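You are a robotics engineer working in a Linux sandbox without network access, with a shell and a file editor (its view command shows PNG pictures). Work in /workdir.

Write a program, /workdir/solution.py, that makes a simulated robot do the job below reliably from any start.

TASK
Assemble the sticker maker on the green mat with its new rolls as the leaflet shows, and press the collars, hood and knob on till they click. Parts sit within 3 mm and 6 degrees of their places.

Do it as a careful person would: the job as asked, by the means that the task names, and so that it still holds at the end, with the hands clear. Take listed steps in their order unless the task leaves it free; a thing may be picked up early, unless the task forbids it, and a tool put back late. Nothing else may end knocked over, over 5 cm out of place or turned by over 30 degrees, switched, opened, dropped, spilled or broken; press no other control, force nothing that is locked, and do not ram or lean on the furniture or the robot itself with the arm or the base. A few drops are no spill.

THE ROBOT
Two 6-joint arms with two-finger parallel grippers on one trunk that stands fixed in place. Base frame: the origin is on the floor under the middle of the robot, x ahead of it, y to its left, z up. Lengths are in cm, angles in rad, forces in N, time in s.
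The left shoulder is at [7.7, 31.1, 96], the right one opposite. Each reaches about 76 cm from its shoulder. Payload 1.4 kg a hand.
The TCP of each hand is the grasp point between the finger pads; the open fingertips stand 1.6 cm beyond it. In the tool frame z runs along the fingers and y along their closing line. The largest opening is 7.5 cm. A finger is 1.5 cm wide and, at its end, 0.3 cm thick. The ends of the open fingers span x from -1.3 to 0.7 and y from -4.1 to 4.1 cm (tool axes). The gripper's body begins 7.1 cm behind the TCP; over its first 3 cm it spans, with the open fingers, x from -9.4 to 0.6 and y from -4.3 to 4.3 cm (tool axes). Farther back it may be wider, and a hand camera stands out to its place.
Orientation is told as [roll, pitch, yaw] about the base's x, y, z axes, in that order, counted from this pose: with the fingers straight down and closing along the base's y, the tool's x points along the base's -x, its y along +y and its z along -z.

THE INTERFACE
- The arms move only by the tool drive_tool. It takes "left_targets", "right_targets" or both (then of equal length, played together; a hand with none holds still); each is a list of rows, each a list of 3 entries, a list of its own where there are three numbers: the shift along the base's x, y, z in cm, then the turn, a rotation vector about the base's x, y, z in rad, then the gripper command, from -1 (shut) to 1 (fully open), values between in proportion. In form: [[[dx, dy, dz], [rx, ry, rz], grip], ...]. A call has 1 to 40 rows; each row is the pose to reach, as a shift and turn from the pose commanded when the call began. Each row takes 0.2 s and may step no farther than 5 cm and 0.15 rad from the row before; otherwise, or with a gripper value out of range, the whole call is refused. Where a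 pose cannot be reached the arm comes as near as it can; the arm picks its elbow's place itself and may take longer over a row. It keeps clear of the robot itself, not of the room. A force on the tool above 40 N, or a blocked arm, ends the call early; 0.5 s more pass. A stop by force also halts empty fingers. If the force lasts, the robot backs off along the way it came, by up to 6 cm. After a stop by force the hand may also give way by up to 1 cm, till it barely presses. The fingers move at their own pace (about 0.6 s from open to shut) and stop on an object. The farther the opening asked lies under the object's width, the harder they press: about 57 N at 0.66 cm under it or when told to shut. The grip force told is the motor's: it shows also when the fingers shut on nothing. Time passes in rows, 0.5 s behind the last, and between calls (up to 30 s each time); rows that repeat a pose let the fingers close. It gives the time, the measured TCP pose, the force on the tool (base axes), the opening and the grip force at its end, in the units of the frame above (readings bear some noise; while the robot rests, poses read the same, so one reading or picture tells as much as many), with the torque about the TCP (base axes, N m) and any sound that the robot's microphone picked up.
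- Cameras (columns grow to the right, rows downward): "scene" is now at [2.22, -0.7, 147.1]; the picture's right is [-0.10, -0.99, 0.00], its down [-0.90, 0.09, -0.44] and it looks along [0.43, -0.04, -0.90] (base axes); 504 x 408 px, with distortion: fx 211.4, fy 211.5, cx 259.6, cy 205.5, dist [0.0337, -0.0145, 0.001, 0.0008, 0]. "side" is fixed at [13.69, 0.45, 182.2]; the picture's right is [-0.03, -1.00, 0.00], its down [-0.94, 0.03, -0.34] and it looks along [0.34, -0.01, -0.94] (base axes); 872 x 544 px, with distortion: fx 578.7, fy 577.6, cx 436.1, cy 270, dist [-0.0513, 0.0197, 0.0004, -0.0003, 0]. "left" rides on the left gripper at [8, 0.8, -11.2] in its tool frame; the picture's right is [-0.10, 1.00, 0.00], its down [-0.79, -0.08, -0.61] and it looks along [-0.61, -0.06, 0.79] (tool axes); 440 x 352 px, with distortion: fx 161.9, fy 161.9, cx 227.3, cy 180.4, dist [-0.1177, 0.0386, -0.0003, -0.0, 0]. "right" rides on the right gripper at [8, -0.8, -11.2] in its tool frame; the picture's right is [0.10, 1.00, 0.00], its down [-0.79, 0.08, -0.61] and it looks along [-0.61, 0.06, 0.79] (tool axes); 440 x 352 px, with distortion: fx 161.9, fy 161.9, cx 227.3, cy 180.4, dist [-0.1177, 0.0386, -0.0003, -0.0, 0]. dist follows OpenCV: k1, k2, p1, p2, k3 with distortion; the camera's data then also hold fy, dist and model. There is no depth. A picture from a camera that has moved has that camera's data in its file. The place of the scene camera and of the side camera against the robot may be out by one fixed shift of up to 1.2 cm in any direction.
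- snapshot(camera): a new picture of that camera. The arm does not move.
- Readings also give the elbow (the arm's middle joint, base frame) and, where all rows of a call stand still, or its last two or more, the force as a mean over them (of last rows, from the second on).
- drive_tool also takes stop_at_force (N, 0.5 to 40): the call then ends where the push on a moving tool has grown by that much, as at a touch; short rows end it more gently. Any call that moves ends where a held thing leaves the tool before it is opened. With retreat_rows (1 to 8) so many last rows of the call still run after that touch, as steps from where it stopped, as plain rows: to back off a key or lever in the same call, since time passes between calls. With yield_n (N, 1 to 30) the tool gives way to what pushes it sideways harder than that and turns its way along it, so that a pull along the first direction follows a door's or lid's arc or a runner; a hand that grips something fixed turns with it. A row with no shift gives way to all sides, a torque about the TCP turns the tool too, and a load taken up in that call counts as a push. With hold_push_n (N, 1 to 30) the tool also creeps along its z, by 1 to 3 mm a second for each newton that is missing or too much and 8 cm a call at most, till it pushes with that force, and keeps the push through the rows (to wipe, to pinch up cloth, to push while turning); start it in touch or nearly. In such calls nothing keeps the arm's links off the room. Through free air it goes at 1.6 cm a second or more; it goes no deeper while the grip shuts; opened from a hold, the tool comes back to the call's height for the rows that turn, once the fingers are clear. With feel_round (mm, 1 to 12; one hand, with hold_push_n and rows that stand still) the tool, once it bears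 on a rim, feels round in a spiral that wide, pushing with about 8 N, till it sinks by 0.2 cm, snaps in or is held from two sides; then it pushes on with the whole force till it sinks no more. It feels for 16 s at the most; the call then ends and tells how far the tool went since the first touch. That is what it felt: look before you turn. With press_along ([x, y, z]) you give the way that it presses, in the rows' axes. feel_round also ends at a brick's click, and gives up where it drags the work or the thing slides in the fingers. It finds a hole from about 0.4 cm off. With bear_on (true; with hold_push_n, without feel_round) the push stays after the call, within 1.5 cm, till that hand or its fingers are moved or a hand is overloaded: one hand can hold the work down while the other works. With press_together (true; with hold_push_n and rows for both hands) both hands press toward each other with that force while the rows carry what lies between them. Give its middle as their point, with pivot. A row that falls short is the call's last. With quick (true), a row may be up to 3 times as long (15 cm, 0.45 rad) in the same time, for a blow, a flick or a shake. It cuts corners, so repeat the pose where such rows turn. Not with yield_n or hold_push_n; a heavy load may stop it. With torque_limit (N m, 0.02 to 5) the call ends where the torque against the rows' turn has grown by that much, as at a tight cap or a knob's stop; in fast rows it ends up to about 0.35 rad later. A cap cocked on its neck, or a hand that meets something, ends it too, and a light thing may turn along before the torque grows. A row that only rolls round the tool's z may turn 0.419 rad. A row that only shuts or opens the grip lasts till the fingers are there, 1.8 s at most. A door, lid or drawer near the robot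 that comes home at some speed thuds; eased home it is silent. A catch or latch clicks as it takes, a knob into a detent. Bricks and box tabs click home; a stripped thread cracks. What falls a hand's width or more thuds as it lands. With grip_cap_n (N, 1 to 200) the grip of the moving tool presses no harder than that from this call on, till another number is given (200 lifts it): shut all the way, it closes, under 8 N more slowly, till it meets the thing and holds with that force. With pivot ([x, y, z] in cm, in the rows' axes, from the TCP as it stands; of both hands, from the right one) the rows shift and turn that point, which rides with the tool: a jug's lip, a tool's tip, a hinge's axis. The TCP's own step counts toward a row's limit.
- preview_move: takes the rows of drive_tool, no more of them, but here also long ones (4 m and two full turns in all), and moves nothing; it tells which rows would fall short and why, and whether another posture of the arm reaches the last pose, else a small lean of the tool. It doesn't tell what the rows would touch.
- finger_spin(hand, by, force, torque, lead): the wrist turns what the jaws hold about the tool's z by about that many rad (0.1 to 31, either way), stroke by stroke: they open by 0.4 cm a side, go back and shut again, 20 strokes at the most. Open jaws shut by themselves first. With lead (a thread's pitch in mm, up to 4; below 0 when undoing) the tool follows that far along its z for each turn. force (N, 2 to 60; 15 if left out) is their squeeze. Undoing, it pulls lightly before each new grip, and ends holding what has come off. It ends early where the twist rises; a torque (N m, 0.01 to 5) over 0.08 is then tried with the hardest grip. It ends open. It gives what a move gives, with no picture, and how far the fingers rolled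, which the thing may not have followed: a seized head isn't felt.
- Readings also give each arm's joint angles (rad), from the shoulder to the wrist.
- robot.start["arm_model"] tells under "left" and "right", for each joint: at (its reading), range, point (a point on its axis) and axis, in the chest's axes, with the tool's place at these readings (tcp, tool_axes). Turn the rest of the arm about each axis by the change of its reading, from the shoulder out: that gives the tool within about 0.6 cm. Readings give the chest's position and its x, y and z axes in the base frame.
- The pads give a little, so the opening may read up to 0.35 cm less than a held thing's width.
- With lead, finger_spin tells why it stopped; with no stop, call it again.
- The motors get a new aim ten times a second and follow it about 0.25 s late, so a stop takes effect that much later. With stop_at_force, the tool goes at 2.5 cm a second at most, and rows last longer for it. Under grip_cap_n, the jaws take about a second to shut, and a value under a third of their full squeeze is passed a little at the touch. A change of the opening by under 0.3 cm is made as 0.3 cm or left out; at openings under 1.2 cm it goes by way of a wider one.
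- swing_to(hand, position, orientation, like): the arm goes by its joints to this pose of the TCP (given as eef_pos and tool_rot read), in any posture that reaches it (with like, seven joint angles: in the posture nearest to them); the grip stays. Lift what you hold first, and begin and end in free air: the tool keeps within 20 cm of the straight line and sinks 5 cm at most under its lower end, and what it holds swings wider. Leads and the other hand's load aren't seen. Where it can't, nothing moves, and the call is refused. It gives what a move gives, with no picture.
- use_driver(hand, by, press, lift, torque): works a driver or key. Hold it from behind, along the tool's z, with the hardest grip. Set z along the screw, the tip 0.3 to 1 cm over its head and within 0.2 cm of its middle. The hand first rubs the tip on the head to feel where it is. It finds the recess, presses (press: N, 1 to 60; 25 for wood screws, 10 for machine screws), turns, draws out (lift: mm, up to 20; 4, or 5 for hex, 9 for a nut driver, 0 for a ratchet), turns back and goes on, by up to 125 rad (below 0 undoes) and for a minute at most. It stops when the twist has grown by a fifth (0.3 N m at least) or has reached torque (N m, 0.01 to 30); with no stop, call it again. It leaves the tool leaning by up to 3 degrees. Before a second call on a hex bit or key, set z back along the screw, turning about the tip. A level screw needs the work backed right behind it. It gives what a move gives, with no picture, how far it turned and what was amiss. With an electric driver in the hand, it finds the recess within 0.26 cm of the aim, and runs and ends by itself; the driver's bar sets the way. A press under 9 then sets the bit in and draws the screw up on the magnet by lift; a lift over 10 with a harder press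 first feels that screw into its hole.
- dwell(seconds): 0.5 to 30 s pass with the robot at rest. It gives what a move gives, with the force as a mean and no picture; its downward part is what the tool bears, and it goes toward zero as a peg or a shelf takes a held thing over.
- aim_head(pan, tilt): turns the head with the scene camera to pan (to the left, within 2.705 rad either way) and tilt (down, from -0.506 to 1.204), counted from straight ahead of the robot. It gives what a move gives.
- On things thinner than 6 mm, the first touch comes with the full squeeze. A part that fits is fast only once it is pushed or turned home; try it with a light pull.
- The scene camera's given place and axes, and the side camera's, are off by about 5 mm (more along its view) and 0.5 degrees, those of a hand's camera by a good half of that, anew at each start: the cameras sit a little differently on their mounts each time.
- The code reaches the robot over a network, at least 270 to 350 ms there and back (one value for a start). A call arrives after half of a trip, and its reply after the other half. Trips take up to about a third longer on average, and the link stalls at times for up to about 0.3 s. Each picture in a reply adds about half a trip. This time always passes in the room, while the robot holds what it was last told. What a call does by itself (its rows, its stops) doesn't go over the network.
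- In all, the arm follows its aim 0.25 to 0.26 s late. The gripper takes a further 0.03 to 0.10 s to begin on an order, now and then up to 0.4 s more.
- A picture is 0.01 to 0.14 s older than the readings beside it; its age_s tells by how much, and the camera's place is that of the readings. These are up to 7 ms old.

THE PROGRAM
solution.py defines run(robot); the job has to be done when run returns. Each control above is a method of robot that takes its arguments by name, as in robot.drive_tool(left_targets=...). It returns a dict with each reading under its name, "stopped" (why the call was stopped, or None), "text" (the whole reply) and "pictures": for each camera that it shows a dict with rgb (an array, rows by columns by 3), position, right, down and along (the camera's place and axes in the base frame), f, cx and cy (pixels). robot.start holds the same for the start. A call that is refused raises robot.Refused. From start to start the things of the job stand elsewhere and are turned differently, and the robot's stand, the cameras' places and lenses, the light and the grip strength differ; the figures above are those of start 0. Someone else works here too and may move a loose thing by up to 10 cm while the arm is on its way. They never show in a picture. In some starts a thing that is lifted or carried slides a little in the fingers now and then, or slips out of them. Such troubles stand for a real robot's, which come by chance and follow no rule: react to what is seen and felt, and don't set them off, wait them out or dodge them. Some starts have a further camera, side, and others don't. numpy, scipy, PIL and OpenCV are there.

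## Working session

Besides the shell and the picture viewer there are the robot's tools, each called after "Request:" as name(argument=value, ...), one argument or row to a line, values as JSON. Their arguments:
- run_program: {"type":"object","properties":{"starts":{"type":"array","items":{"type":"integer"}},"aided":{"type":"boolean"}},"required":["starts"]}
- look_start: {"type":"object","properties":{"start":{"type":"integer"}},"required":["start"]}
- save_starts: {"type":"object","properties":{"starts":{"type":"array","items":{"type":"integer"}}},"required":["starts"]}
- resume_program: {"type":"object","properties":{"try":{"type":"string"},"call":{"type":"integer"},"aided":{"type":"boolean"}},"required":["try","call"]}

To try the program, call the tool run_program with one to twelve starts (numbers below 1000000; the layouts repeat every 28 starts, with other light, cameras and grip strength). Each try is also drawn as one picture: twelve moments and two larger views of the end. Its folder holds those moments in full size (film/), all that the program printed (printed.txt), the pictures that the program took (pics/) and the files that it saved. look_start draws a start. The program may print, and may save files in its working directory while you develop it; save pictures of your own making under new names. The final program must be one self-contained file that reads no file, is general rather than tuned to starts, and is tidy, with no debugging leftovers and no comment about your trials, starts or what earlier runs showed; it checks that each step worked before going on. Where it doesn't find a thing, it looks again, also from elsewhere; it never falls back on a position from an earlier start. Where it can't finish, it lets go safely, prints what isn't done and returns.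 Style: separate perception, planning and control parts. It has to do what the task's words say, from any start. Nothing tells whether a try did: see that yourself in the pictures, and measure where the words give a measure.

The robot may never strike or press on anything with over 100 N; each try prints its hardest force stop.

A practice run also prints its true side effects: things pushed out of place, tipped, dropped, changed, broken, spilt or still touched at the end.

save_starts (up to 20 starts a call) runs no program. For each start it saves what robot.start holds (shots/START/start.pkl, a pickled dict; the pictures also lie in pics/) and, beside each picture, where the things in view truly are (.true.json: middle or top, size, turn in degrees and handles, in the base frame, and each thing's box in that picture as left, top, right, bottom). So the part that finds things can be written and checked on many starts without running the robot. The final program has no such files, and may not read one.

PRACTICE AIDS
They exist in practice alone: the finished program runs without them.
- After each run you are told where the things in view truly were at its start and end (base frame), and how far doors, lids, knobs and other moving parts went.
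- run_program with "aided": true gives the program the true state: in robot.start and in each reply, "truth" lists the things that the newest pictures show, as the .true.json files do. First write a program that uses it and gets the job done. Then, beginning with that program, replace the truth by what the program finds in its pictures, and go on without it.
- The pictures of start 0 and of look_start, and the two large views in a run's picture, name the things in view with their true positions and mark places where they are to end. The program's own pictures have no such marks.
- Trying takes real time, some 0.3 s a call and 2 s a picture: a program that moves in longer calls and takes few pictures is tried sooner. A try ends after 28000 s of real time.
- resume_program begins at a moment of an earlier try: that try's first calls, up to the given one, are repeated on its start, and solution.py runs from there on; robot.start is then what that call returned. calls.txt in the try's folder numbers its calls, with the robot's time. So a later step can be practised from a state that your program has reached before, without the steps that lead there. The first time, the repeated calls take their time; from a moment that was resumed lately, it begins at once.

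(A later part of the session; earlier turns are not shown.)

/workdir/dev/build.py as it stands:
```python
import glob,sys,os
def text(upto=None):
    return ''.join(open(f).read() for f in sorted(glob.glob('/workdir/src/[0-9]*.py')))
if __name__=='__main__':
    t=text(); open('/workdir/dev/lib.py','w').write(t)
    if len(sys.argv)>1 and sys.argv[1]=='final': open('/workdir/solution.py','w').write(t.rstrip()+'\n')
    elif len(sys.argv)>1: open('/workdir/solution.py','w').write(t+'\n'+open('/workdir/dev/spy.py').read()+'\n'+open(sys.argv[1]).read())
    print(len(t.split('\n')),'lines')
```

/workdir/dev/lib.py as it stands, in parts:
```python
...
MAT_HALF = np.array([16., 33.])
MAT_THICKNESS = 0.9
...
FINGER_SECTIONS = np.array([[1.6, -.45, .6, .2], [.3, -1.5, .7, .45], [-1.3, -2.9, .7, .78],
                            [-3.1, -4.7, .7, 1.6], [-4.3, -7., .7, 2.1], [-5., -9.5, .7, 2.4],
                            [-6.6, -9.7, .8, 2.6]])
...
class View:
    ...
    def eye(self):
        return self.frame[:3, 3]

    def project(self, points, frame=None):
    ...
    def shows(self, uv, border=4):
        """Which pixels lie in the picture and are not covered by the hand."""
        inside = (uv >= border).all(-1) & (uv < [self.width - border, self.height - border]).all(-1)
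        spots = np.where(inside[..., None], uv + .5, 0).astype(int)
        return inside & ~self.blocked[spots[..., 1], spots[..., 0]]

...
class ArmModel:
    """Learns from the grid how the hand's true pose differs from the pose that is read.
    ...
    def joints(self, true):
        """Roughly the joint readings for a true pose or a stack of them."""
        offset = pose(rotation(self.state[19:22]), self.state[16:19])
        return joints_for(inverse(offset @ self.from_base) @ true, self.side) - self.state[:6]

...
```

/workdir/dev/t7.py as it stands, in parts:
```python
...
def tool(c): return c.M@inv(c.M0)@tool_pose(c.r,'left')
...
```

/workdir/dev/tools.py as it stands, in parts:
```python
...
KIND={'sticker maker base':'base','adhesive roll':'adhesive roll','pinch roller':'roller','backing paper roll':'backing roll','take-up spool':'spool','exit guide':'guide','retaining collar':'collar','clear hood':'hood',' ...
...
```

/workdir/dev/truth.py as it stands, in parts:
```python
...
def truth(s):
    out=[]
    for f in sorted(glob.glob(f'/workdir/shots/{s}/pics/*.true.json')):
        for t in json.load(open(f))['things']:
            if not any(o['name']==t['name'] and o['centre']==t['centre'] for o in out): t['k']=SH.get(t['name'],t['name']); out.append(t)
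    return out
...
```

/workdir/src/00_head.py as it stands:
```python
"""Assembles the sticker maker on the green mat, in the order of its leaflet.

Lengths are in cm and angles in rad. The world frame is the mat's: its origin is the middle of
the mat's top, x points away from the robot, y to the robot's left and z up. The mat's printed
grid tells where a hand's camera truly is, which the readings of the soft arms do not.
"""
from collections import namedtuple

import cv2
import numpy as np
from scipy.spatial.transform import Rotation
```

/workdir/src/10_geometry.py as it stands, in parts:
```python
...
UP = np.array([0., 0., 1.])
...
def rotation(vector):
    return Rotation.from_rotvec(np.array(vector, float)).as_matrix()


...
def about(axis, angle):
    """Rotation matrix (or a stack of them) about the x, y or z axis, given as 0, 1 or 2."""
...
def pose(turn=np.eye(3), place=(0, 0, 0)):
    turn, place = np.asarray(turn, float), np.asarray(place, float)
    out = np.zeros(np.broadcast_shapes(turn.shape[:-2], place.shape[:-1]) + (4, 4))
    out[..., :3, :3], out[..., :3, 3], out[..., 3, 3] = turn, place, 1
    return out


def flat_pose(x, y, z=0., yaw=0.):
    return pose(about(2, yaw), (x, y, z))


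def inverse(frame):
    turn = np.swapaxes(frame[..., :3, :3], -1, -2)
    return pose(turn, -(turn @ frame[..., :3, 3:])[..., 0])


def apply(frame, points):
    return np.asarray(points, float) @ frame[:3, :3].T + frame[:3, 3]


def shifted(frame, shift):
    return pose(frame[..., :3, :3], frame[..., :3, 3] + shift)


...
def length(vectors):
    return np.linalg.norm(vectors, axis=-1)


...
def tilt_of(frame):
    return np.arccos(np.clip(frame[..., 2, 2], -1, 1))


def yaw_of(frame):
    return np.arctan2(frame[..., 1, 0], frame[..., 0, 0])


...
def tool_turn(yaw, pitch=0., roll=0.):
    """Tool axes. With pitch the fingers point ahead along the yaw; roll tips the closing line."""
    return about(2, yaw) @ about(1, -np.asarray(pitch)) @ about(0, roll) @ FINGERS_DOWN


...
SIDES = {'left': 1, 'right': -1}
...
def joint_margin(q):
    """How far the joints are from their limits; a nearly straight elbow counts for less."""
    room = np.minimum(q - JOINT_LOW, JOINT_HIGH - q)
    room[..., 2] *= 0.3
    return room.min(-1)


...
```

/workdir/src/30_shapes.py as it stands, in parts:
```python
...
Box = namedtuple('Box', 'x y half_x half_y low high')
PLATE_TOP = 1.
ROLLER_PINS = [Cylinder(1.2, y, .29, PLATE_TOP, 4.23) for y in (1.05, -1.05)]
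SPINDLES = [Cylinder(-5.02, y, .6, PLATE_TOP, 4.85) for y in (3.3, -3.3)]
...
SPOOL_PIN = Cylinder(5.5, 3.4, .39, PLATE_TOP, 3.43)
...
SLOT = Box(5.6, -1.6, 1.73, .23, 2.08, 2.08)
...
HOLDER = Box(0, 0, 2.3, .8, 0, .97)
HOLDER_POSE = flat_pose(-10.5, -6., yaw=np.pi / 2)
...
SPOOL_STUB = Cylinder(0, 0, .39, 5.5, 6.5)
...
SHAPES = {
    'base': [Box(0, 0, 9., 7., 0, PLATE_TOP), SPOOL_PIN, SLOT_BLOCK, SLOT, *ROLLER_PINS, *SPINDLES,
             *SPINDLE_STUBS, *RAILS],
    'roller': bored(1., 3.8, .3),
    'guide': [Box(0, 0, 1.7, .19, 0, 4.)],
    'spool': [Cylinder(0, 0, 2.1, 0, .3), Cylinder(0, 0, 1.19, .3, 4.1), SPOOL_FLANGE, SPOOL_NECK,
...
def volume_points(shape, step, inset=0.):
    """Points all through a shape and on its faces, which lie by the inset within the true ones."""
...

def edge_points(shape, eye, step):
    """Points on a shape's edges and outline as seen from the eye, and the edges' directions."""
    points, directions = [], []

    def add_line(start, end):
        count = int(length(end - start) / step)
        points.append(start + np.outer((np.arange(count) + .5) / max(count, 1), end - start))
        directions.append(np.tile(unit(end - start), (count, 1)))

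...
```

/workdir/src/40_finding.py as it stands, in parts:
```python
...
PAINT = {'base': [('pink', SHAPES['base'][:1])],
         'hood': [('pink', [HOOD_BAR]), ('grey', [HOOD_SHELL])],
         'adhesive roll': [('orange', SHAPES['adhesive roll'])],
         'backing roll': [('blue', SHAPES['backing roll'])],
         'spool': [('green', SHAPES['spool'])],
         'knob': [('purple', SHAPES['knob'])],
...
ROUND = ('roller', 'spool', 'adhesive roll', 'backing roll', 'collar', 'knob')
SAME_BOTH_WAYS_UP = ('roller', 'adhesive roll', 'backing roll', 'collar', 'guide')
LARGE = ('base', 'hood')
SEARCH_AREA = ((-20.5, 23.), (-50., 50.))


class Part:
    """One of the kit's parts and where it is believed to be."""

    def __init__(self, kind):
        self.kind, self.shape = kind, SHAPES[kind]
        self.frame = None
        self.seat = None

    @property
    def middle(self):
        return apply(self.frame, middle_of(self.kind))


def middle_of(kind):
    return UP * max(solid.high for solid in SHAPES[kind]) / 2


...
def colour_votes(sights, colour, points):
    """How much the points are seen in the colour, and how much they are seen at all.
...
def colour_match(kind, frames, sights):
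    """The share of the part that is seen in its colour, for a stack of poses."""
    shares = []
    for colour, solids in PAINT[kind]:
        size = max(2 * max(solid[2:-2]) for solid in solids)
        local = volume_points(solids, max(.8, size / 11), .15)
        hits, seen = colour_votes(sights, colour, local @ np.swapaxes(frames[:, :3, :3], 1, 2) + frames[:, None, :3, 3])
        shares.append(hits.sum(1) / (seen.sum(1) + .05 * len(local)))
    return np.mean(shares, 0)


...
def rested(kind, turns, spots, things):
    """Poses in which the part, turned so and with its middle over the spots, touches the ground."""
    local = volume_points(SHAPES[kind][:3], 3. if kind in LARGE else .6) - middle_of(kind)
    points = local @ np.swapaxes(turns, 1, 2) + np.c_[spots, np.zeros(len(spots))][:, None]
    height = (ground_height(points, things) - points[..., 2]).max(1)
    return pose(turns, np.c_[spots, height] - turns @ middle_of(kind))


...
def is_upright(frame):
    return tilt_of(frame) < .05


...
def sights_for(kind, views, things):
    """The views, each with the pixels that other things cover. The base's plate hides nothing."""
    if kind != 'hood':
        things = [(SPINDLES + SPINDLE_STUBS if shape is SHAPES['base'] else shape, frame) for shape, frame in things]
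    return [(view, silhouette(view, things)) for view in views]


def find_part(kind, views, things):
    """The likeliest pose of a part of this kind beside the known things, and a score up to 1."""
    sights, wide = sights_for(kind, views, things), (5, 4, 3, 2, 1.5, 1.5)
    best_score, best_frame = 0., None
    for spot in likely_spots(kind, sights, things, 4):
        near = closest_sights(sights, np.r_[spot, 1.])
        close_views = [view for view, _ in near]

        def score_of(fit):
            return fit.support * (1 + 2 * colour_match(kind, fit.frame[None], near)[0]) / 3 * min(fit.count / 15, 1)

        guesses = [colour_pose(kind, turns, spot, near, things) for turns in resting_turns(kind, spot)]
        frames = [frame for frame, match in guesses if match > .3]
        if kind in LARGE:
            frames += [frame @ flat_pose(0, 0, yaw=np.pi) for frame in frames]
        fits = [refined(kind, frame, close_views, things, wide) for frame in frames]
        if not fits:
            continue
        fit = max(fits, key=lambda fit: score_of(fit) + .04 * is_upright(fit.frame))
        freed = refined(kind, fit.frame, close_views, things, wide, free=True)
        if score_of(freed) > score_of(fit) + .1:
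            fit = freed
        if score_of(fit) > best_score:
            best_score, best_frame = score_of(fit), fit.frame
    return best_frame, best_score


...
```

```bash
cd /workdir; python - <<'E'
p='/workdir/src/30_shapes.py'; s=open(p).read()
s=s.replace('''def edge_points(''','''def distance(points, things, most=3.):
    """Signed distance from points to the nearest of the things, given as (shape, pose), up to most."""
    flat = points.reshape(-1, 3)
    nearest = np.full(len(flat), float(most))
    for shape, frame in things:
        solids = [solid for solid in shape if solid.high > solid.low]
        reach = np.max([(abs(s.x) + s[2], abs(s.y) + s[-3], max(s.high, -s.low)) for s in solids], 0) + most
        local = (flat - frame[:3, 3]) @ frame[:3, :3]
        near = np.flatnonzero((abs(local) < reach).all(1))
        x, y, z = local[near].T
        for solid in solids:
            above = np.maximum(z - solid.high, solid.low - z)
            if isinstance(solid, Cylinder):
                beside = np.hypot(x - solid.x, y - solid.y) - solid.radius
            else:
                beside = outside(abs(x - solid.x) - solid.half_x, abs(y - solid.y) - solid.half_y)
            nearest[near] = np.minimum(nearest[near], outside(beside, above))
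    return nearest.reshape(points.shape[:-1])


def outside(a, b):
    """Signed distance to a corner, from the signed distances to its two faces."""
    return np.hypot(np.maximum(a, 0), np.maximum(b, 0)) + np.minimum(np.maximum(a, b), 0)


def edge_points(''',1)
open(p,'w').write(s)
p='/workdir/src/10_geometry.py'; s=open(p).read()
s=s.replace('''    return np.asarray(points, float) @ frame[:3, :3].T + frame[:3, 3]
''','''    """The points moved by a pose, or by each of a stack of poses."""
    points = np.asarray(points, float)
    place = frame[..., None, :3, 3] if points.ndim > 1 else frame[..., :3, 3]
    return points @ np.swapaxes(frame[..., :3, :3], -1, -2) + place
''')
open(p,'w').write(s)
p='/workdir/src/40_finding.py'; s=open(p).read()
s=s.replace("local @ np.swapaxes(frames[:, :3, :3], 1, 2) + frames[:, None, :3, 3]","apply(frames, local)")
s=s.replace("points = local @ np.swapaxes(turns, 1, 2) + np.c_[spots, np.zeros(len(spots))][:, None]","points = apply(pose(turns, np.c_[spots, np.zeros(len(spots))]), local)")
s=s.replace("SEARCH_AREA = ((-20.5, 23.), (-50., 50.))","SEARCH_AREA = ((-20., 24.), (-50., 50.))")
i=s.index('class Part:'); j=s.index('def middle_of')
s=s[:i]+s[j:]
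s=s.replace('''def find_part(kind, views, things):
    """The likeliest pose of a part of this kind beside the known things, and a score up to 1."""''','''def find_part(kind, views, things, furniture=()):
    """The likeliest pose of a part of this kind beside the known things, and a score up to 1."""''')
s=s.replace('''        if score_of(fit) > best_score:
''','''        middle = apply(fit.frame, middle_of(kind))
        if score_of(fit) > best_score and middle[0] > SEARCH_AREA[0][0] and distance(middle, furniture) > .6:
''')
s+='''

# ---- What is known of the table ----

KIT = ['base', 'hood', 'adhesive roll', 'backing roll', 'spool', 'knob', 'guide', 'collar', 'collar',
       'roller', 'roller']
GROUND = [([Box(0, 0, 200., 200., -20., -MAT_THICKNESS), Box(0, 0, *MAT_HALF, -20., 0)], np.eye(4))]


class Part:
    """A part of the kit. It lies at frame, or sits on the base at seat, or is held or lost."""

    def __init__(self, kind):
        self.kind, self.shape = kind, SHAPES[kind]
        self.frame = self.seat = self.last_seen = None
        self.held = False
        self.valid_from = 0

    @property
    def lost(self):
        return self.frame is None and self.seat is None and not self.held


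class Scene:
    """The parts, the furniture and the views that they are known from."""

    def __init__(self):
        self.parts = [Part(kind) for kind in KIT]
        self.base = self.parts[0]
        self.furniture = [([HOLDER], HOLDER_POSE)]
        self.views = []

    def frame_of(self, part):
        if part.seat is None or self.base.frame is None:
            return part.frame
        return self.base.frame @ part.seat

    def things(self, *without):
        frames = [(part, self.frame_of(part)) for part in self.parts if part not in without]
        return [(part.shape, frame) for part, frame in frames if frame is not None]

    def obstacles(self, *without):
        return self.things(*without) + self.furniture + GROUND

    def lose(self, part, point=None):
        """Forgets where a part is, and that the views so far could tell."""
        part.last_seen = apply(self.frame_of(part), middle_of(part.kind)) if point is None else point
        part.frame, part.seat, part.held, part.valid_from = None, None, False, len(self.views)

    def set_down(self, part, frame):
        part.frame, part.held, part.valid_from = frame, False, len(self.views)

    def add(self, view):
        """Takes in a view, and loses the parts that it should show and does not."""
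        missing = [part for part in self.parts if part.frame is not None and self.denies(view, part)]
        for part in missing:
            print('The %s is no longer where it was.' % part.kind)
            self.lose(part)
        self.views.append(view)

    def denies(self, view, part):
        colour, solids = PAINT[part.kind][0]
        points = apply(part.frame, volume_points(solids, 2. if part.kind == 'base' else .8, .3))
        if length(points.mean(0) - view.eye) > 36 or view.shows(view.project(points)).mean() < .5:
            return False
        hits, seen = colour_votes(sights_for(part.kind, [view], self.things(part)), colour, points)
        return (seen > 0).mean() > .5 and hits.sum() < (.6 if part.kind == 'base' else .3) * seen.sum()

    def find(self, part):
        """Looks for a part in the views that are still valid for it."""
        views = self.views[part.valid_from:][-16:]
        frame, score = find_part(part.kind, views, self.things(part), self.furniture) if views else (None, 0)
        if score > (.27 if part.kind == 'hood' else .42):
            part.frame = frame
            return True
        return False
'''
open(p,'w').write(s)
E
cat > src/50_planning.py <<'E'


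# =============================================================================================
# Planning: how to hold a part, and by which stations it gets to its seat
# =============================================================================================

# The seat is in the base's frame. At entry above it the part meets its pin, and above clear it
# is free of its neighbours too.
Step = namedtuple('Step', 'kind seat entry clear clicks')
STEPS = ([Step('roller', flat_pose(p.x, p.y, PLATE_TOP), 3.35, 3.8, False) for p in ROLLER_PINS]
         + [Step('guide', flat_pose(SLOT.x, SLOT.y, PLATE_TOP), 1.08, 1.08, False),
            Step('spool', flat_pose(SPOOL_PIN.x, SPOOL_PIN.y, PLATE_TOP), 2.5, 2.5, False)]
         + [Step(kind, flat_pose(s.x, s.y, PLATE_TOP), 3.85, 3.85, False)
            for kind, s in zip(('adhesive roll', 'backing roll'), SPINDLES)]
         + [Step('collar', flat_pose(s.x, s.y, s.high), .85, .85, True) for s in SPINDLES]
         + [Step('hood', flat_pose(0, 0, PLATE_TOP), .7, .7, True),
            Step('knob', flat_pose(SPOOL_PIN.x, SPOOL_PIN.y, PLATE_TOP + SPOOL_STUB.low), 1., 1., True)])

# A place to grip. The point lies by depth beyond the TCP, the fingertips stay above the floor,
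# and the yaws (degrees) turn the closing line away from the part's y axis.
Handle = namedtuple('Handle', 'point yaws width depth floor cost')
ROLL_HANDLES = [Handle((0, 0, 2.6), [0], 5., .5, .3, 0)]
HANDLES = {
    'roller': [Handle((0, 0, 2.7), [0], 2., .6, .3, 0), Handle((0, 0, 3.1), [0], 2., 1.1, .3, .4),
               Handle((0, 0, 2.3), [0], 2., 1.1, .3, .6)],
    'guide': [Handle((0, 0, 2.9), [90, 270], 3.4, .6, .3, 0), Handle((0, 0, 3.), [0, 180], .38, .6, .3, .3)],
    'spool': [Handle((0, 0, 4.55), [0], 4.2, .6, .3, 0), Handle((0, 0, 2.6), [0], 2.38, .9, .6, 1.)],
    'adhesive roll': ROLL_HANDLES,
    'backing roll': ROLL_HANDLES,
    'collar': [Handle((0, 0, .7), [0], 2.36, 1.15, .27, 0)],
    'hood': [Handle((0, 0, 6.3), [90, 270], 3.86, .9, 5.6, 0), Handle((0, 0, 6.3), [0, 180], 1.26, .9, 5.6, .3)],
    'knob': [Handle((0, 0, 1.1), [0], 3.32, .9, .35, 0), Handle((0, 0, 1.4), [0], 3.32, 1.15, .35, .6)],
    'base': [Handle((1.2, 0, 2.3), [0, 180], 2.68, 1., 1.4, 0),
             *[Handle((p.x, p.y, 2.6), range(0, 360, 30), .58, .9, 1.4, 1.) for p in ROLLER_PINS],
             *[Handle((s.x, s.y, 3.2), range(0, 360, 30), 1.2, .5, 1.4, 2.5) for s in SPINDLES]],
}
FINGER_GAP = .65
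LEG_COST = 4.
MOST_LEAN = np.radians(64)

Hold = namedtuple('Hold', 'frame width cost')
Leg = namedtuple('Leg', 'arm hold take put last cost')


@lru_cache(None)
def gripper_balls(opening, side):
    """The gripper as rows of x, y, z and radius, in the tool's frame."""
    balls = []
    for z in (1.5, 1.1, .7, .3, -.2, -.8, -1.4, -2.2, -3.1, -4., -4.9, -6.3):
        low, high, thick = (np.interp(-z, -FINGER_SECTIONS[:, 0], column) for column in FINGER_SECTIONS[:, 1:].T)
        radius = min(thick / 2, .45)
        layers = np.linspace(radius, thick - radius, int(np.ceil(thick / .9)))
        xs = np.linspace(low + radius, high - radius, int((high - low) / max(.35, 2.2 * radius)) + 2)
        balls += [(x, sign * (opening / 2 + y), z, radius) for x in xs for y in layers for sign in (-1, 1)]
    balls += [(x, y, -7.6, 1.3) for x in np.linspace(-8.5, 0, 5) for y in np.linspace(-3.4, 3.4, 4)]
    balls += [(-4.4, 0, z, 3.5) for z in (-11, -14, -17)]
    balls += [(x, .1 * x * side, -11.6, 1.2) for x in (1, 3, 5)] + [(8.3, .8 * side, -11.5, 2.)]
    return np.array(balls)


def part_balls(kind, frame):
    """A part as balls, in the frame that its pose is given in."""
    step = 1.5 if kind in LARGE else 1.
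    points = apply(frame, volume_points(SHAPES[kind], step))
    return np.c_[points, np.zeros(len(points))]


def clearance(tools, balls, obstacles):
    """The least gap between the balls and the obstacles, for each pose of the tool."""
    return (distance(apply(tools, balls[:, :3]), obstacles, 5.) - balls[:, 3]).min(-1)


@lru_cache(None)
def holds_for(kind):
    """The poses of the tool in the part's frame in which nothing but the pads touch it."""
    pitches = np.r_[-35:66:5, -135:-40:10, 75:160:10] if kind not in LARGE else np.r_[-10:56:8]
    holds = []
    for handle, pitch in product(HANDLES[kind], np.radians(pitches)):
        tips = handle.floor + (1.6 - handle.depth) * np.cos(pitch) + .6 * abs(np.sin(pitch))
        point = np.r_[handle.point[:2], max(handle.point[2], tips)]
        for turn in tool_turn(np.radians(handle.yaws), pitch):
            frame = pose(turn, point - handle.depth * turn[:, 2])
            openings = handle.width + np.array([.4, .9, 2 * FINGER_GAP])
            if all(clearance(frame, gripper_balls(o, 0), [(SHAPES[kind], np.eye(4))]) > .12 for o in openings):
                holds.append(Hold(frame, handle.width, handle.cost))
    return holds


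def lookalikes(kind, frame):
    """The poses of a part that cannot be told from this one."""
    turns = about(2, np.radians(np.arange(0, 360, 10))) if kind in ROUND else np.eye(3)[None]
    if kind == 'guide':
        turns = about(2, [0, np.pi])
    if kind in SAME_BOTH_WAYS_UP and tilt_of(frame) > 1:
        turns = np.r_[turns, turns @ about(1, np.pi)]
    return frame @ pose(turns, middle_of(kind) - turns @ middle_of(kind))


def posture_costs(arm, tools):
    """How awkward each tool pose is for the arm; infinite where it cannot be had."""
    lean, slant = np.arccos(np.clip(-tools[..., 2, 2], -1, 1)), abs(tools[..., 2, 1])
    costs = np.full(lean.shape, np.inf)
    sane = (lean < MOST_LEAN) & (slant < .37)
    q = arm.model.joints(tools[sane])
    margin = np.minimum(joint_margin(q), joint_margin(arm.model.joints(shifted(tools[sane], 5 * UP))) + .03)
    costs[sane] = np.where(margin > .025, 1.5 * lean[sane] ** 2 + 12 * slant[sane] ** 2 + .1 * q[:, 5] ** 2
                           + 2.5 * np.exp(-np.maximum(margin, 0) / .07), np.inf)
    return costs


def crowding_costs(tools, frames, kind, width, side, obstacles):
    """How near the hand comes to things as it goes straight down to a part at frames and shuts."""
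    lifts = shifted(tools[:, None], np.outer([0, .8, 2., 3.5, 5.], UP))
    wide = gripper_balls(width + 2 * FINGER_GAP, side)
    gaps = np.minimum(clearance(lifts, wide, obstacles), clearance(lifts, gripper_balls(width, side), obstacles))
    own = clearance(inverse(frames)[:, None] @ lifts, wide, [(SHAPES[kind], np.eye(4))]).min(1)
    costs = 4 * np.exp(-np.maximum(gaps[:, 1:].min(1), 0) / .3)
    return np.where((gaps.min(1) > .08) & (own > .15), costs, np.inf)


class Station:
    """A place where a part is taken or put, in any of several poses, and what each hold costs there.

    The costs leave out crowding until they are checked.
    """

    def __init__(self, kind, frames, arms, holds, obstacles, extra=0., weight=1.):
        self.kind, self.frames, self.arms, self.holds, self.obstacles = kind, frames, arms, holds, obstacles
        tools = frames @ np.array([hold.frame for hold in holds])[:, None]
        self.each = np.array([weight * posture_costs(arm, tools) + extra for arm in arms])
        self.costs = self.each.min(-1)
        self.checked = np.zeros(self.costs.shape, bool)

    def check(self, choice):
        """Makes the cost of one arm and hold exact; tells whether it already was."""
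        if self.checked[choice]:
            return True
        costs, hold = self.each[choice], self.holds[choice[1]]
        tried = np.flatnonzero(np.isfinite(costs))
        costs[tried] += crowding_costs(self.frames[tried] @ hold.frame, self.frames[tried], self.kind,
                                       hold.width, self.arms[choice[0]].side, self.obstacles)
        self.costs[choice], self.checked[choice] = costs.min(), True
        return False

    def best_frame(self, choice):
        return self.frames[np.argmin(self.each[choice])]


def cheapest_route(takes, puts, allowed):
    """The first leg of the cheapest way from takes[0] to puts[0]; the other stations are relays."""
    arms, holds = takes[0].arms, takes[0].holds
    hold_costs = np.array([hold.cost for hold in holds]) + LEG_COST
    take, put = (np.array([station.costs for station in stations]) for stations in (takes, puts))
    legs = (take[:, None] + put + hold_costs).min((2, 3)) + np.where(allowed, 0, np.inf)
    while True:
        to_go, route = [legs[:, 0]], [0]
        for _ in range(2):
            to_go.append((legs + np.r_[0, to_go[-1][1:]]).min(1))
        if not np.isfinite(to_go[-1][0]):
            return None
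        for rest in (to_go[1], to_go[0], np.full(len(puts), np.inf)):
            route.append(int(np.argmin(legs[route[-1]] + np.r_[0, rest[1:]])))
            if route[-1] == 0:
                break
        choices = [np.unravel_index(np.argmin(take[i] + put[j] + hold_costs), take.shape[1:])
                   for i, j in zip(route[:-1], route[1:])]
        exact = True
        for i, j, choice in zip(route[:-1], route[1:], choices):
            if not (takes[i].check(choice) and puts[j].check(choice)):
                exact, take[i], put[j] = False, takes[i].costs, puts[j].costs
                legs[i] = (take[i] + put + hold_costs).min((1, 2)) + np.where(allowed[i], 0, np.inf)
                legs[:, j] = (take + put[j] + hold_costs).min((1, 2)) + np.where(allowed[:, j], 0, np.inf)
                break
        if exact:
            first = choices[0]
            return Leg(arms[first[0]], holds[first[1]], takes[0].best_frame(first),
                       puts[route[1]].best_frame(first), route[1] == 0, to_go[-1][0])


def free_poses(kind, turns, things, count, apart, near):
    """Roomy poses on the mat for a part, some way apart, with what each costs."""
    spots = np.mgrid[-12:13:2, -28:29:2].reshape(2, -1).T.astype(float)
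    frames = rested(kind, np.repeat(turns, len(spots), 0), np.tile(spots, (len(turns), 1)), [])
    points = apply(frames, volume_points(SHAPES[kind][:1 if kind in LARGE else 3], 2.5))
    room = distance(points, things, 6.).min(1)
    rim = (MAT_HALF - abs(points[..., :2])).min((1, 2))
    middles = apply(frames, middle_of(kind))[:, :2]
    costs = np.where((room > 1.2) & (rim > (0 if kind in LARGE else 2)),
                     1.5 * np.exp(-room / 2) + .015 * length(middles - near[:2]), np.inf)
    chosen = []
    for k in np.argsort(costs)[:np.isfinite(costs).sum()]:
        rivals = [j for j in chosen if j // len(spots) == k // len(spots)]
        if len(rivals) < count and all(length(middles[k] - middles[j]) >= apart for j in rivals):
            chosen.append(k)
    return frames[chosen], costs[chosen]


def leaning_poses(kind, frames):
    """An upright round part may be let go leaning a little, as it then rights itself."""
    if kind not in ROUND or not is_upright(frames[0]):
        return frames, np.zeros(len(frames))
    rim = np.array([-SHAPES[kind][0].radius, 0, 0])
    leans = [np.eye(4)] + [pose(about(1, angle), rim * -np.sign(angle) + about(1, angle) @ rim * np.sign(angle))
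                           for angle in (.1, .2)]
    return np.concatenate([frames @ lean for lean in leans]), np.repeat([0, 1.5, 3.], len(frames))


def relay_poses(scene, part, near, standing):
    """Where a part may be set down on the way: upright, and also lying if it does not stand yet."""
    things = scene.things(part) + scene.furniture
    if part.kind == 'guide':
        return [], []
    if part.kind in LARGE:
        return free_poses(part.kind, about(2, np.radians(np.arange(0, 360, 30))), things, 3, 8., near)
    frames, costs = free_poses(part.kind, np.eye(3)[None], things, 24, 5.5, near)
    if not standing:
        turns = about(2, np.radians(np.arange(0, 360, 45))) @ about(0, np.pi / 2)
        lying, lying_costs = free_poses(part.kind, turns, things, 5, 9., near)
        frames, costs = np.r_[frames, lying], np.r_[costs, lying_costs]
    return frames, costs


def plan_leg(scene, part, goals, arms, goal_costs=0.):
    """The next carry that brings a part toward one of the goal poses, or None."""
    kind, holds, obstacles = part.kind, holds_for(part.kind), scene.obstacles(part)
    takes = [Station(kind, lookalikes(kind, part.frame), arms, holds, obstacles)]
    puts = [Station(kind, goals, arms, holds, obstacles, goal_costs, 1.3)]
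    sure = is_upright(part.frame) or kind not in ROUND
    direct = cheapest_route(takes, puts, np.array([[sure]]))
    if direct and direct.cost < 2 * LEG_COST + 1 or kind == 'base':
        return direct
    near = (part.frame[:3, 3] + goals[0, :3, 3]) / 2
    upright = [sure]
    for frame, cost in zip(*relay_poses(scene, part, near, tilt_of(part.frame) < 1)):
        frames = lookalikes(kind, frame)
        takes.append(Station(kind, frames, arms, holds, obstacles))
        frames, extra = leaning_poses(kind, frames)
        puts.append(Station(kind, frames, arms, holds, obstacles, extra + cost))
        upright.append(is_upright(frame))
    allowed = np.ones((len(takes), len(puts)), bool)
    allowed[:, 0] = upright
    return cheapest_route(takes, puts, allowed)
E
sed -i 's/^from collections import namedtuple/from collections import namedtuple\nfrom functools import lru_cache\nfrom itertools import product/' src/00_head.py
cd dev; python build.py; cat > t17.py <<'E'
from tools import *
from truth import truth
class A: pass
def scene_of(s):
    T=truth(s); g=[t for t in T if t['k']=='guide'][0]; m=[t for t in T if t['k']=='mat']
    mat=flat_pose(*m[0]['centre'],np.radians(m[0]['yaw']+90)) if m else flat_pose(g['centre'][0]+10.5,g['centre'][1]+6,74.9)
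    sc=Scene(); used=[]
    for p in sc.parts:
        t=[t for t in T if KIND.get(t['name'])==p.kind and id(t) not in used][0]; used.append(id(t)); c=apply(inverse(mat),t['centre'])
        R=about(2,np.radians(t['yaw'])-yaw_of(mat))
        if t['tilt']>3:
            k=np.argmax(abs(c[:2])-MAT_HALF); R=rotation(np.radians(t['tilt'])*np.cross(UP,np.eye(3)[k]*np.sign(c[k])))
            p.frame=pose(R,c-R@middle_of(p.kind))
        else: p.frame=pose(R,[c[0],c[1],0])
    sc.furniture.append(([Box(1.,0,1.,21,-1,30)],pose(about(1,.38),(24.5 if s in(4,9) else 22,-8,-.9))))
    arms=[]
    for n,sd in SIDES.items():
        a=A(); a.name=n; a.side=sd; a.model=ArmModel(sd,mat); arms.append(a)
    return sc,arms,mat
def desc(T): 
    z=T[:3,2]; return 'y%4.0f p%3.0f'%(np.degrees(np.arctan2(-T[0,1],T[1,1])),np.degrees(np.arcsin(-T[2,0])))
def one(s):
    sc,arms,mat=scene_of(s); out='%d:'%s; t0=time.time()
    for st in STEPS:
        for it in range(4):
            goals=lookalikes(st.kind,sc.base.frame@st.seat)
            c=[(plan_leg(sc,p,goals,arms),p) for p in sc.parts if p.kind==st.kind and p.seat is None]
            c=[x for x in c if x[0]]
            if not c: out+=' [%s FAIL]'%st.kind; p=[p for p in sc.parts if p.kind==st.kind and p.seat is None][0]; p.seat=st.seat; p.frame=None; break
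            leg,p=min(c,key=lambda x:x[0].cost)
            if V: out+='\n  %-14s %5s c%.1f w%.1f take %s %s put %s %s %s'%(st.kind,leg.arm.name,leg.cost,leg.hold.width,desc(leg.take@leg.hold.frame),leg.take[:2,3],desc(leg.put@leg.hold.frame),leg.put[:2,3],'' if leg.last else 'relay t%.0f'%np.degrees(tilt_of(leg.put)))
            elif it==0: out+=' %s %.0f'%(st.kind[:3],leg.cost)
            if leg.last: p.seat=st.seat; p.frame=None; break
            p.frame=leg.put if tilt_of(leg.put)>1 else flat_pose(*leg.put[:2,3],0,yaw_of(leg.put))
    return out+'  %.0fs'%(time.time()-t0)
V=len(sys.argv)>1
if __name__=='__main__':
    from multiprocessing import Pool
    print({k:len(holds_for(k)) for k in HANDLES})
    for o in Pool(2).imap(one,[int(a) for a in sys.argv[1:]] or range(28)): print(o,flush=True)
E
OMP_NUM_THREADS=1 timeout 550 python t17.py 1 5
```

```text
1364 lines
{'roller': 120, 'guide': 160, 'spool': 45, 'adhesive roll': 40, 'backing roll': 40, 'collar': 40, 'hood': 36, 'knob': 80, 'base': 361}
1:
  roller          left c4.6 w2.0 take y   3 p 10 [ 1.9 13. ] put y -30 p 10 [ 4.55 -1.2 ] 
  roller          left c5.1 w2.0 take y  -3 p  5 [-5.5 25. ] put y  -0 p  5 [ 2.45 -1.2 ] 
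  guide          right c4.6 w0.4 take y  90 p -0 [-10.5  -6. ] put y  90 p -0 [ 1.9 -5.6] 
  spool           left c4.6 w4.2 take y -21 p 20 [ 7.9 13.8] put y -40 p 20 [ 6.9 -5.5] 
  adhesive roll   left c4.3 w5.0 take y  -2 p 10 [14.7 22.2] put y -30 p 10 [6.8  5.02] 
  backing roll    left c9.4 w5.0 take y  -9 p 16 [16.28  9.6 ] put y -10 p 35 [ 8. 18.] relay t0
  backing roll    left c4.1 w5.0 take y -10 p  5 [ 8. 18.] put y -20 p  5 [0.2  5.02] 
  collar          left c4.5 w2.4 take y   5 p 10 [10.1 32.7] put y -30 p 10 [6.8  5.02] 
  collar          left c4.4 w2.4 take y -56 p  5 [ -7.5 -10.3] put y -30 p  5 [0.2  5.02] 
  hood           right c4.8 w3.9 take y 107 p 14 [  7.1 -19.9] put y  -0 p 14 [3.5 0. ] 
  knob            left c9.2 w3.3 take y  -0 p  8 [-16.18   5.9 ] put y -80 p-20 [-12.   4.] relay t0
  knob           right c4.5 w3.3 take y  60 p 15 [-12.   4.] put y  30 p 15 [ 6.9 -5.5]   10s
5:
  roller          left c11.6 w2.0 take y  -0 p 45 [20.82 18.27] put y  70 p-45 [ 6. 16.] relay t0
  roller          left c4.8 w2.0 take y -20 p 15 [ 6. 16.] put y -46 p 15 [10.1   3.08] 
  roller          left c11.9 w2.0 take y  90 p-35 [ 9.21 33.24] put y  20 p 55 [10. 18.] relay t0
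  roller          left c5.1 w2.0 take y -20 p 20 [10. 18.] put y -66 p 20 [10.95  1.16] 
  guide          right c5.6 w0.4 take y  90 p 25 [-10.5   -5.92] put y  24 p 25 [15.2   2.45] 
  spool           left c4.7 w4.2 take y -58 p 20 [-15.46   8.37] put y -16 p 20 [13.07  6.98] 
  adhesive roll   left c4.2 w5.0 take y -16 p  5 [-0.38 24.01] put y -36 p  5 [3.5  2.61] 
  backing roll    left c4.9 w5.0 take y  -6 p 15 [-8.41 27.95] put y -46 p 15 [ 6.19 -3.42] 
  collar          left c4.5 w2.4 take y  -2 p 10 [14.53 30.45] put y -36 p 10 [3.5  2.61] 
  collar         right c4.8 w2.4 take y  55 p 20 [-4.69 17.98] put y  34 p 20 [ 6.19 -3.42] 
  hood           right c9.3 w3.9 take y -78 p 46 [  4.07 -19.07] put y 114 p 46 [9.43 1.64] 
  knob            left c4.7 w3.3 take y -65 p 20 [-10.6  -11.52] put y -26 p 20 [13.07  6.98]   10s
```

```bash
cd /workdir/dev; OMP_NUM_THREADS=1 timeout 570 python t17.py
```

```text
{'roller': 120, 'guide': 160, 'spool': 45, 'adhesive roll': 40, 'backing roll': 40, 'collar': 40, 'hood': 36, 'knob': 80, 'base': 361}
0: rol 7 rol 14 gui 8 spo 8 adh 5 bac 5 col 6 col 10 hoo 7 kno 8  7s
1: rol 5 rol 5 gui 5 spo 5 adh 4 bac 9 col 4 col 4 hoo 5 kno 9  9s
2: rol 5 rol 5 gui 5 spo 5 adh 10 bac 4 col 5 col 5 hoo 4 kno 4  5s
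3: rol 5 rol 6 gui 5 spo 5 adh 6 bac 6 col 6 col 13 hoo 7 kno 5  8s
4: rol 6 rol 12 gui 5 [spool FAIL] adh 12 bac 6 col 6 col 5 hoo 5 kno 5  7s
5: rol 12 rol 12 gui 6 spo 5 adh 4 bac 5 col 5 col 5 hoo 9 kno 5  10s
6: rol 5 rol 6 gui 5 spo 5 adh 12 bac 6 col 6 col 6 hoo 7 kno 5  2s
7: rol 5 rol 6 gui 5 spo 5 adh 5 bac 4 col 5 col 5 hoo 5 kno 5  3s
8: rol 5 rol 5 gui 5 spo 5 adh 5 bac 5 col 6 col 5 hoo 6 kno 5  2s
9: rol 6 rol 6 gui 6 spo 6 adh 5 bac 5 col 6 col 5 hoo 7 [knob FAIL]  2s
10: rol 6 rol 7 gui 6 spo 5 adh 7 bac 10 col 5 col 9 hoo 5 kno 5  2s
11: rol 5 rol 5 gui 5 spo 4 adh 4 bac 4 col 4 col 4 hoo 5 kno 5  5s
12: rol 5 rol 5 gui 5 spo 5 adh 4 bac 4 col 5 col 4 hoo 4 kno 9  11s
13: rol 5 rol 6 gui 5 spo 5 adh 9 bac 6 col 6 col 6 hoo 5 kno 10  7s
14: rol 5 rol 6 gui 5 spo 4 adh 5 bac 5 col 5 col 5 hoo 4 kno 5  3s
15: rol 5 rol 18 gui 5 spo 5 adh 10 bac 11 col 5 col 9 hoo 5 kno 5  34s
16: rol 6 rol 7 gui 5 spo 4 adh 5 bac 11 col 5 col 5 hoo 4 kno 5  3s
17: rol 5 rol 12 gui 5 spo 16 adh 4 bac 5 col 5 col 11 hoo 7 kno 4  19s
18: rol 5 rol 6 gui 5 spo 14 adh 5 bac 4 col 5 [collar FAIL] hoo 7 kno 10  6s
19: rol 7 rol 8 gui 7 spo 6 adh 11 bac 7 col 6 col 7 hoo 6 kno 6  3s
20: rol 5 rol 6 gui 5 spo 4 adh 4 bac 5 col 5 col 10 hoo 5 kno 5  15s
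21: rol 6 rol 6 gui 6 spo 6 adh 5 bac 5 col 5 col 5 hoo 6 kno 6  4s
22: rol 5 rol 5 gui 5 spo 6 adh 6 bac 6 col 5 col 5 hoo 5 kno 5  4s
23: rol 6 rol 6 gui 5 spo 6 adh 5 bac 5 col 5 col 10 hoo 5 kno 5  8s
24: rol 5 rol 5 gui 5 spo 5 adh 4 bac 8 col 5 col 5 hoo 5 kno 5  5s
25: rol 7 rol 17 gui 8 spo 6 adh 7 bac 7 col 6 col 7 hoo 12 kno 6  6s
26: rol 5 rol 12 gui 5 spo 4 adh 5 bac 10 col 5 col 5 hoo 5 kno 5  10s
27: rol 5 rol 6 gui 6 spo 5 adh 9 bac 4 col 5 col 5 hoo 6 kno 10  12s
```

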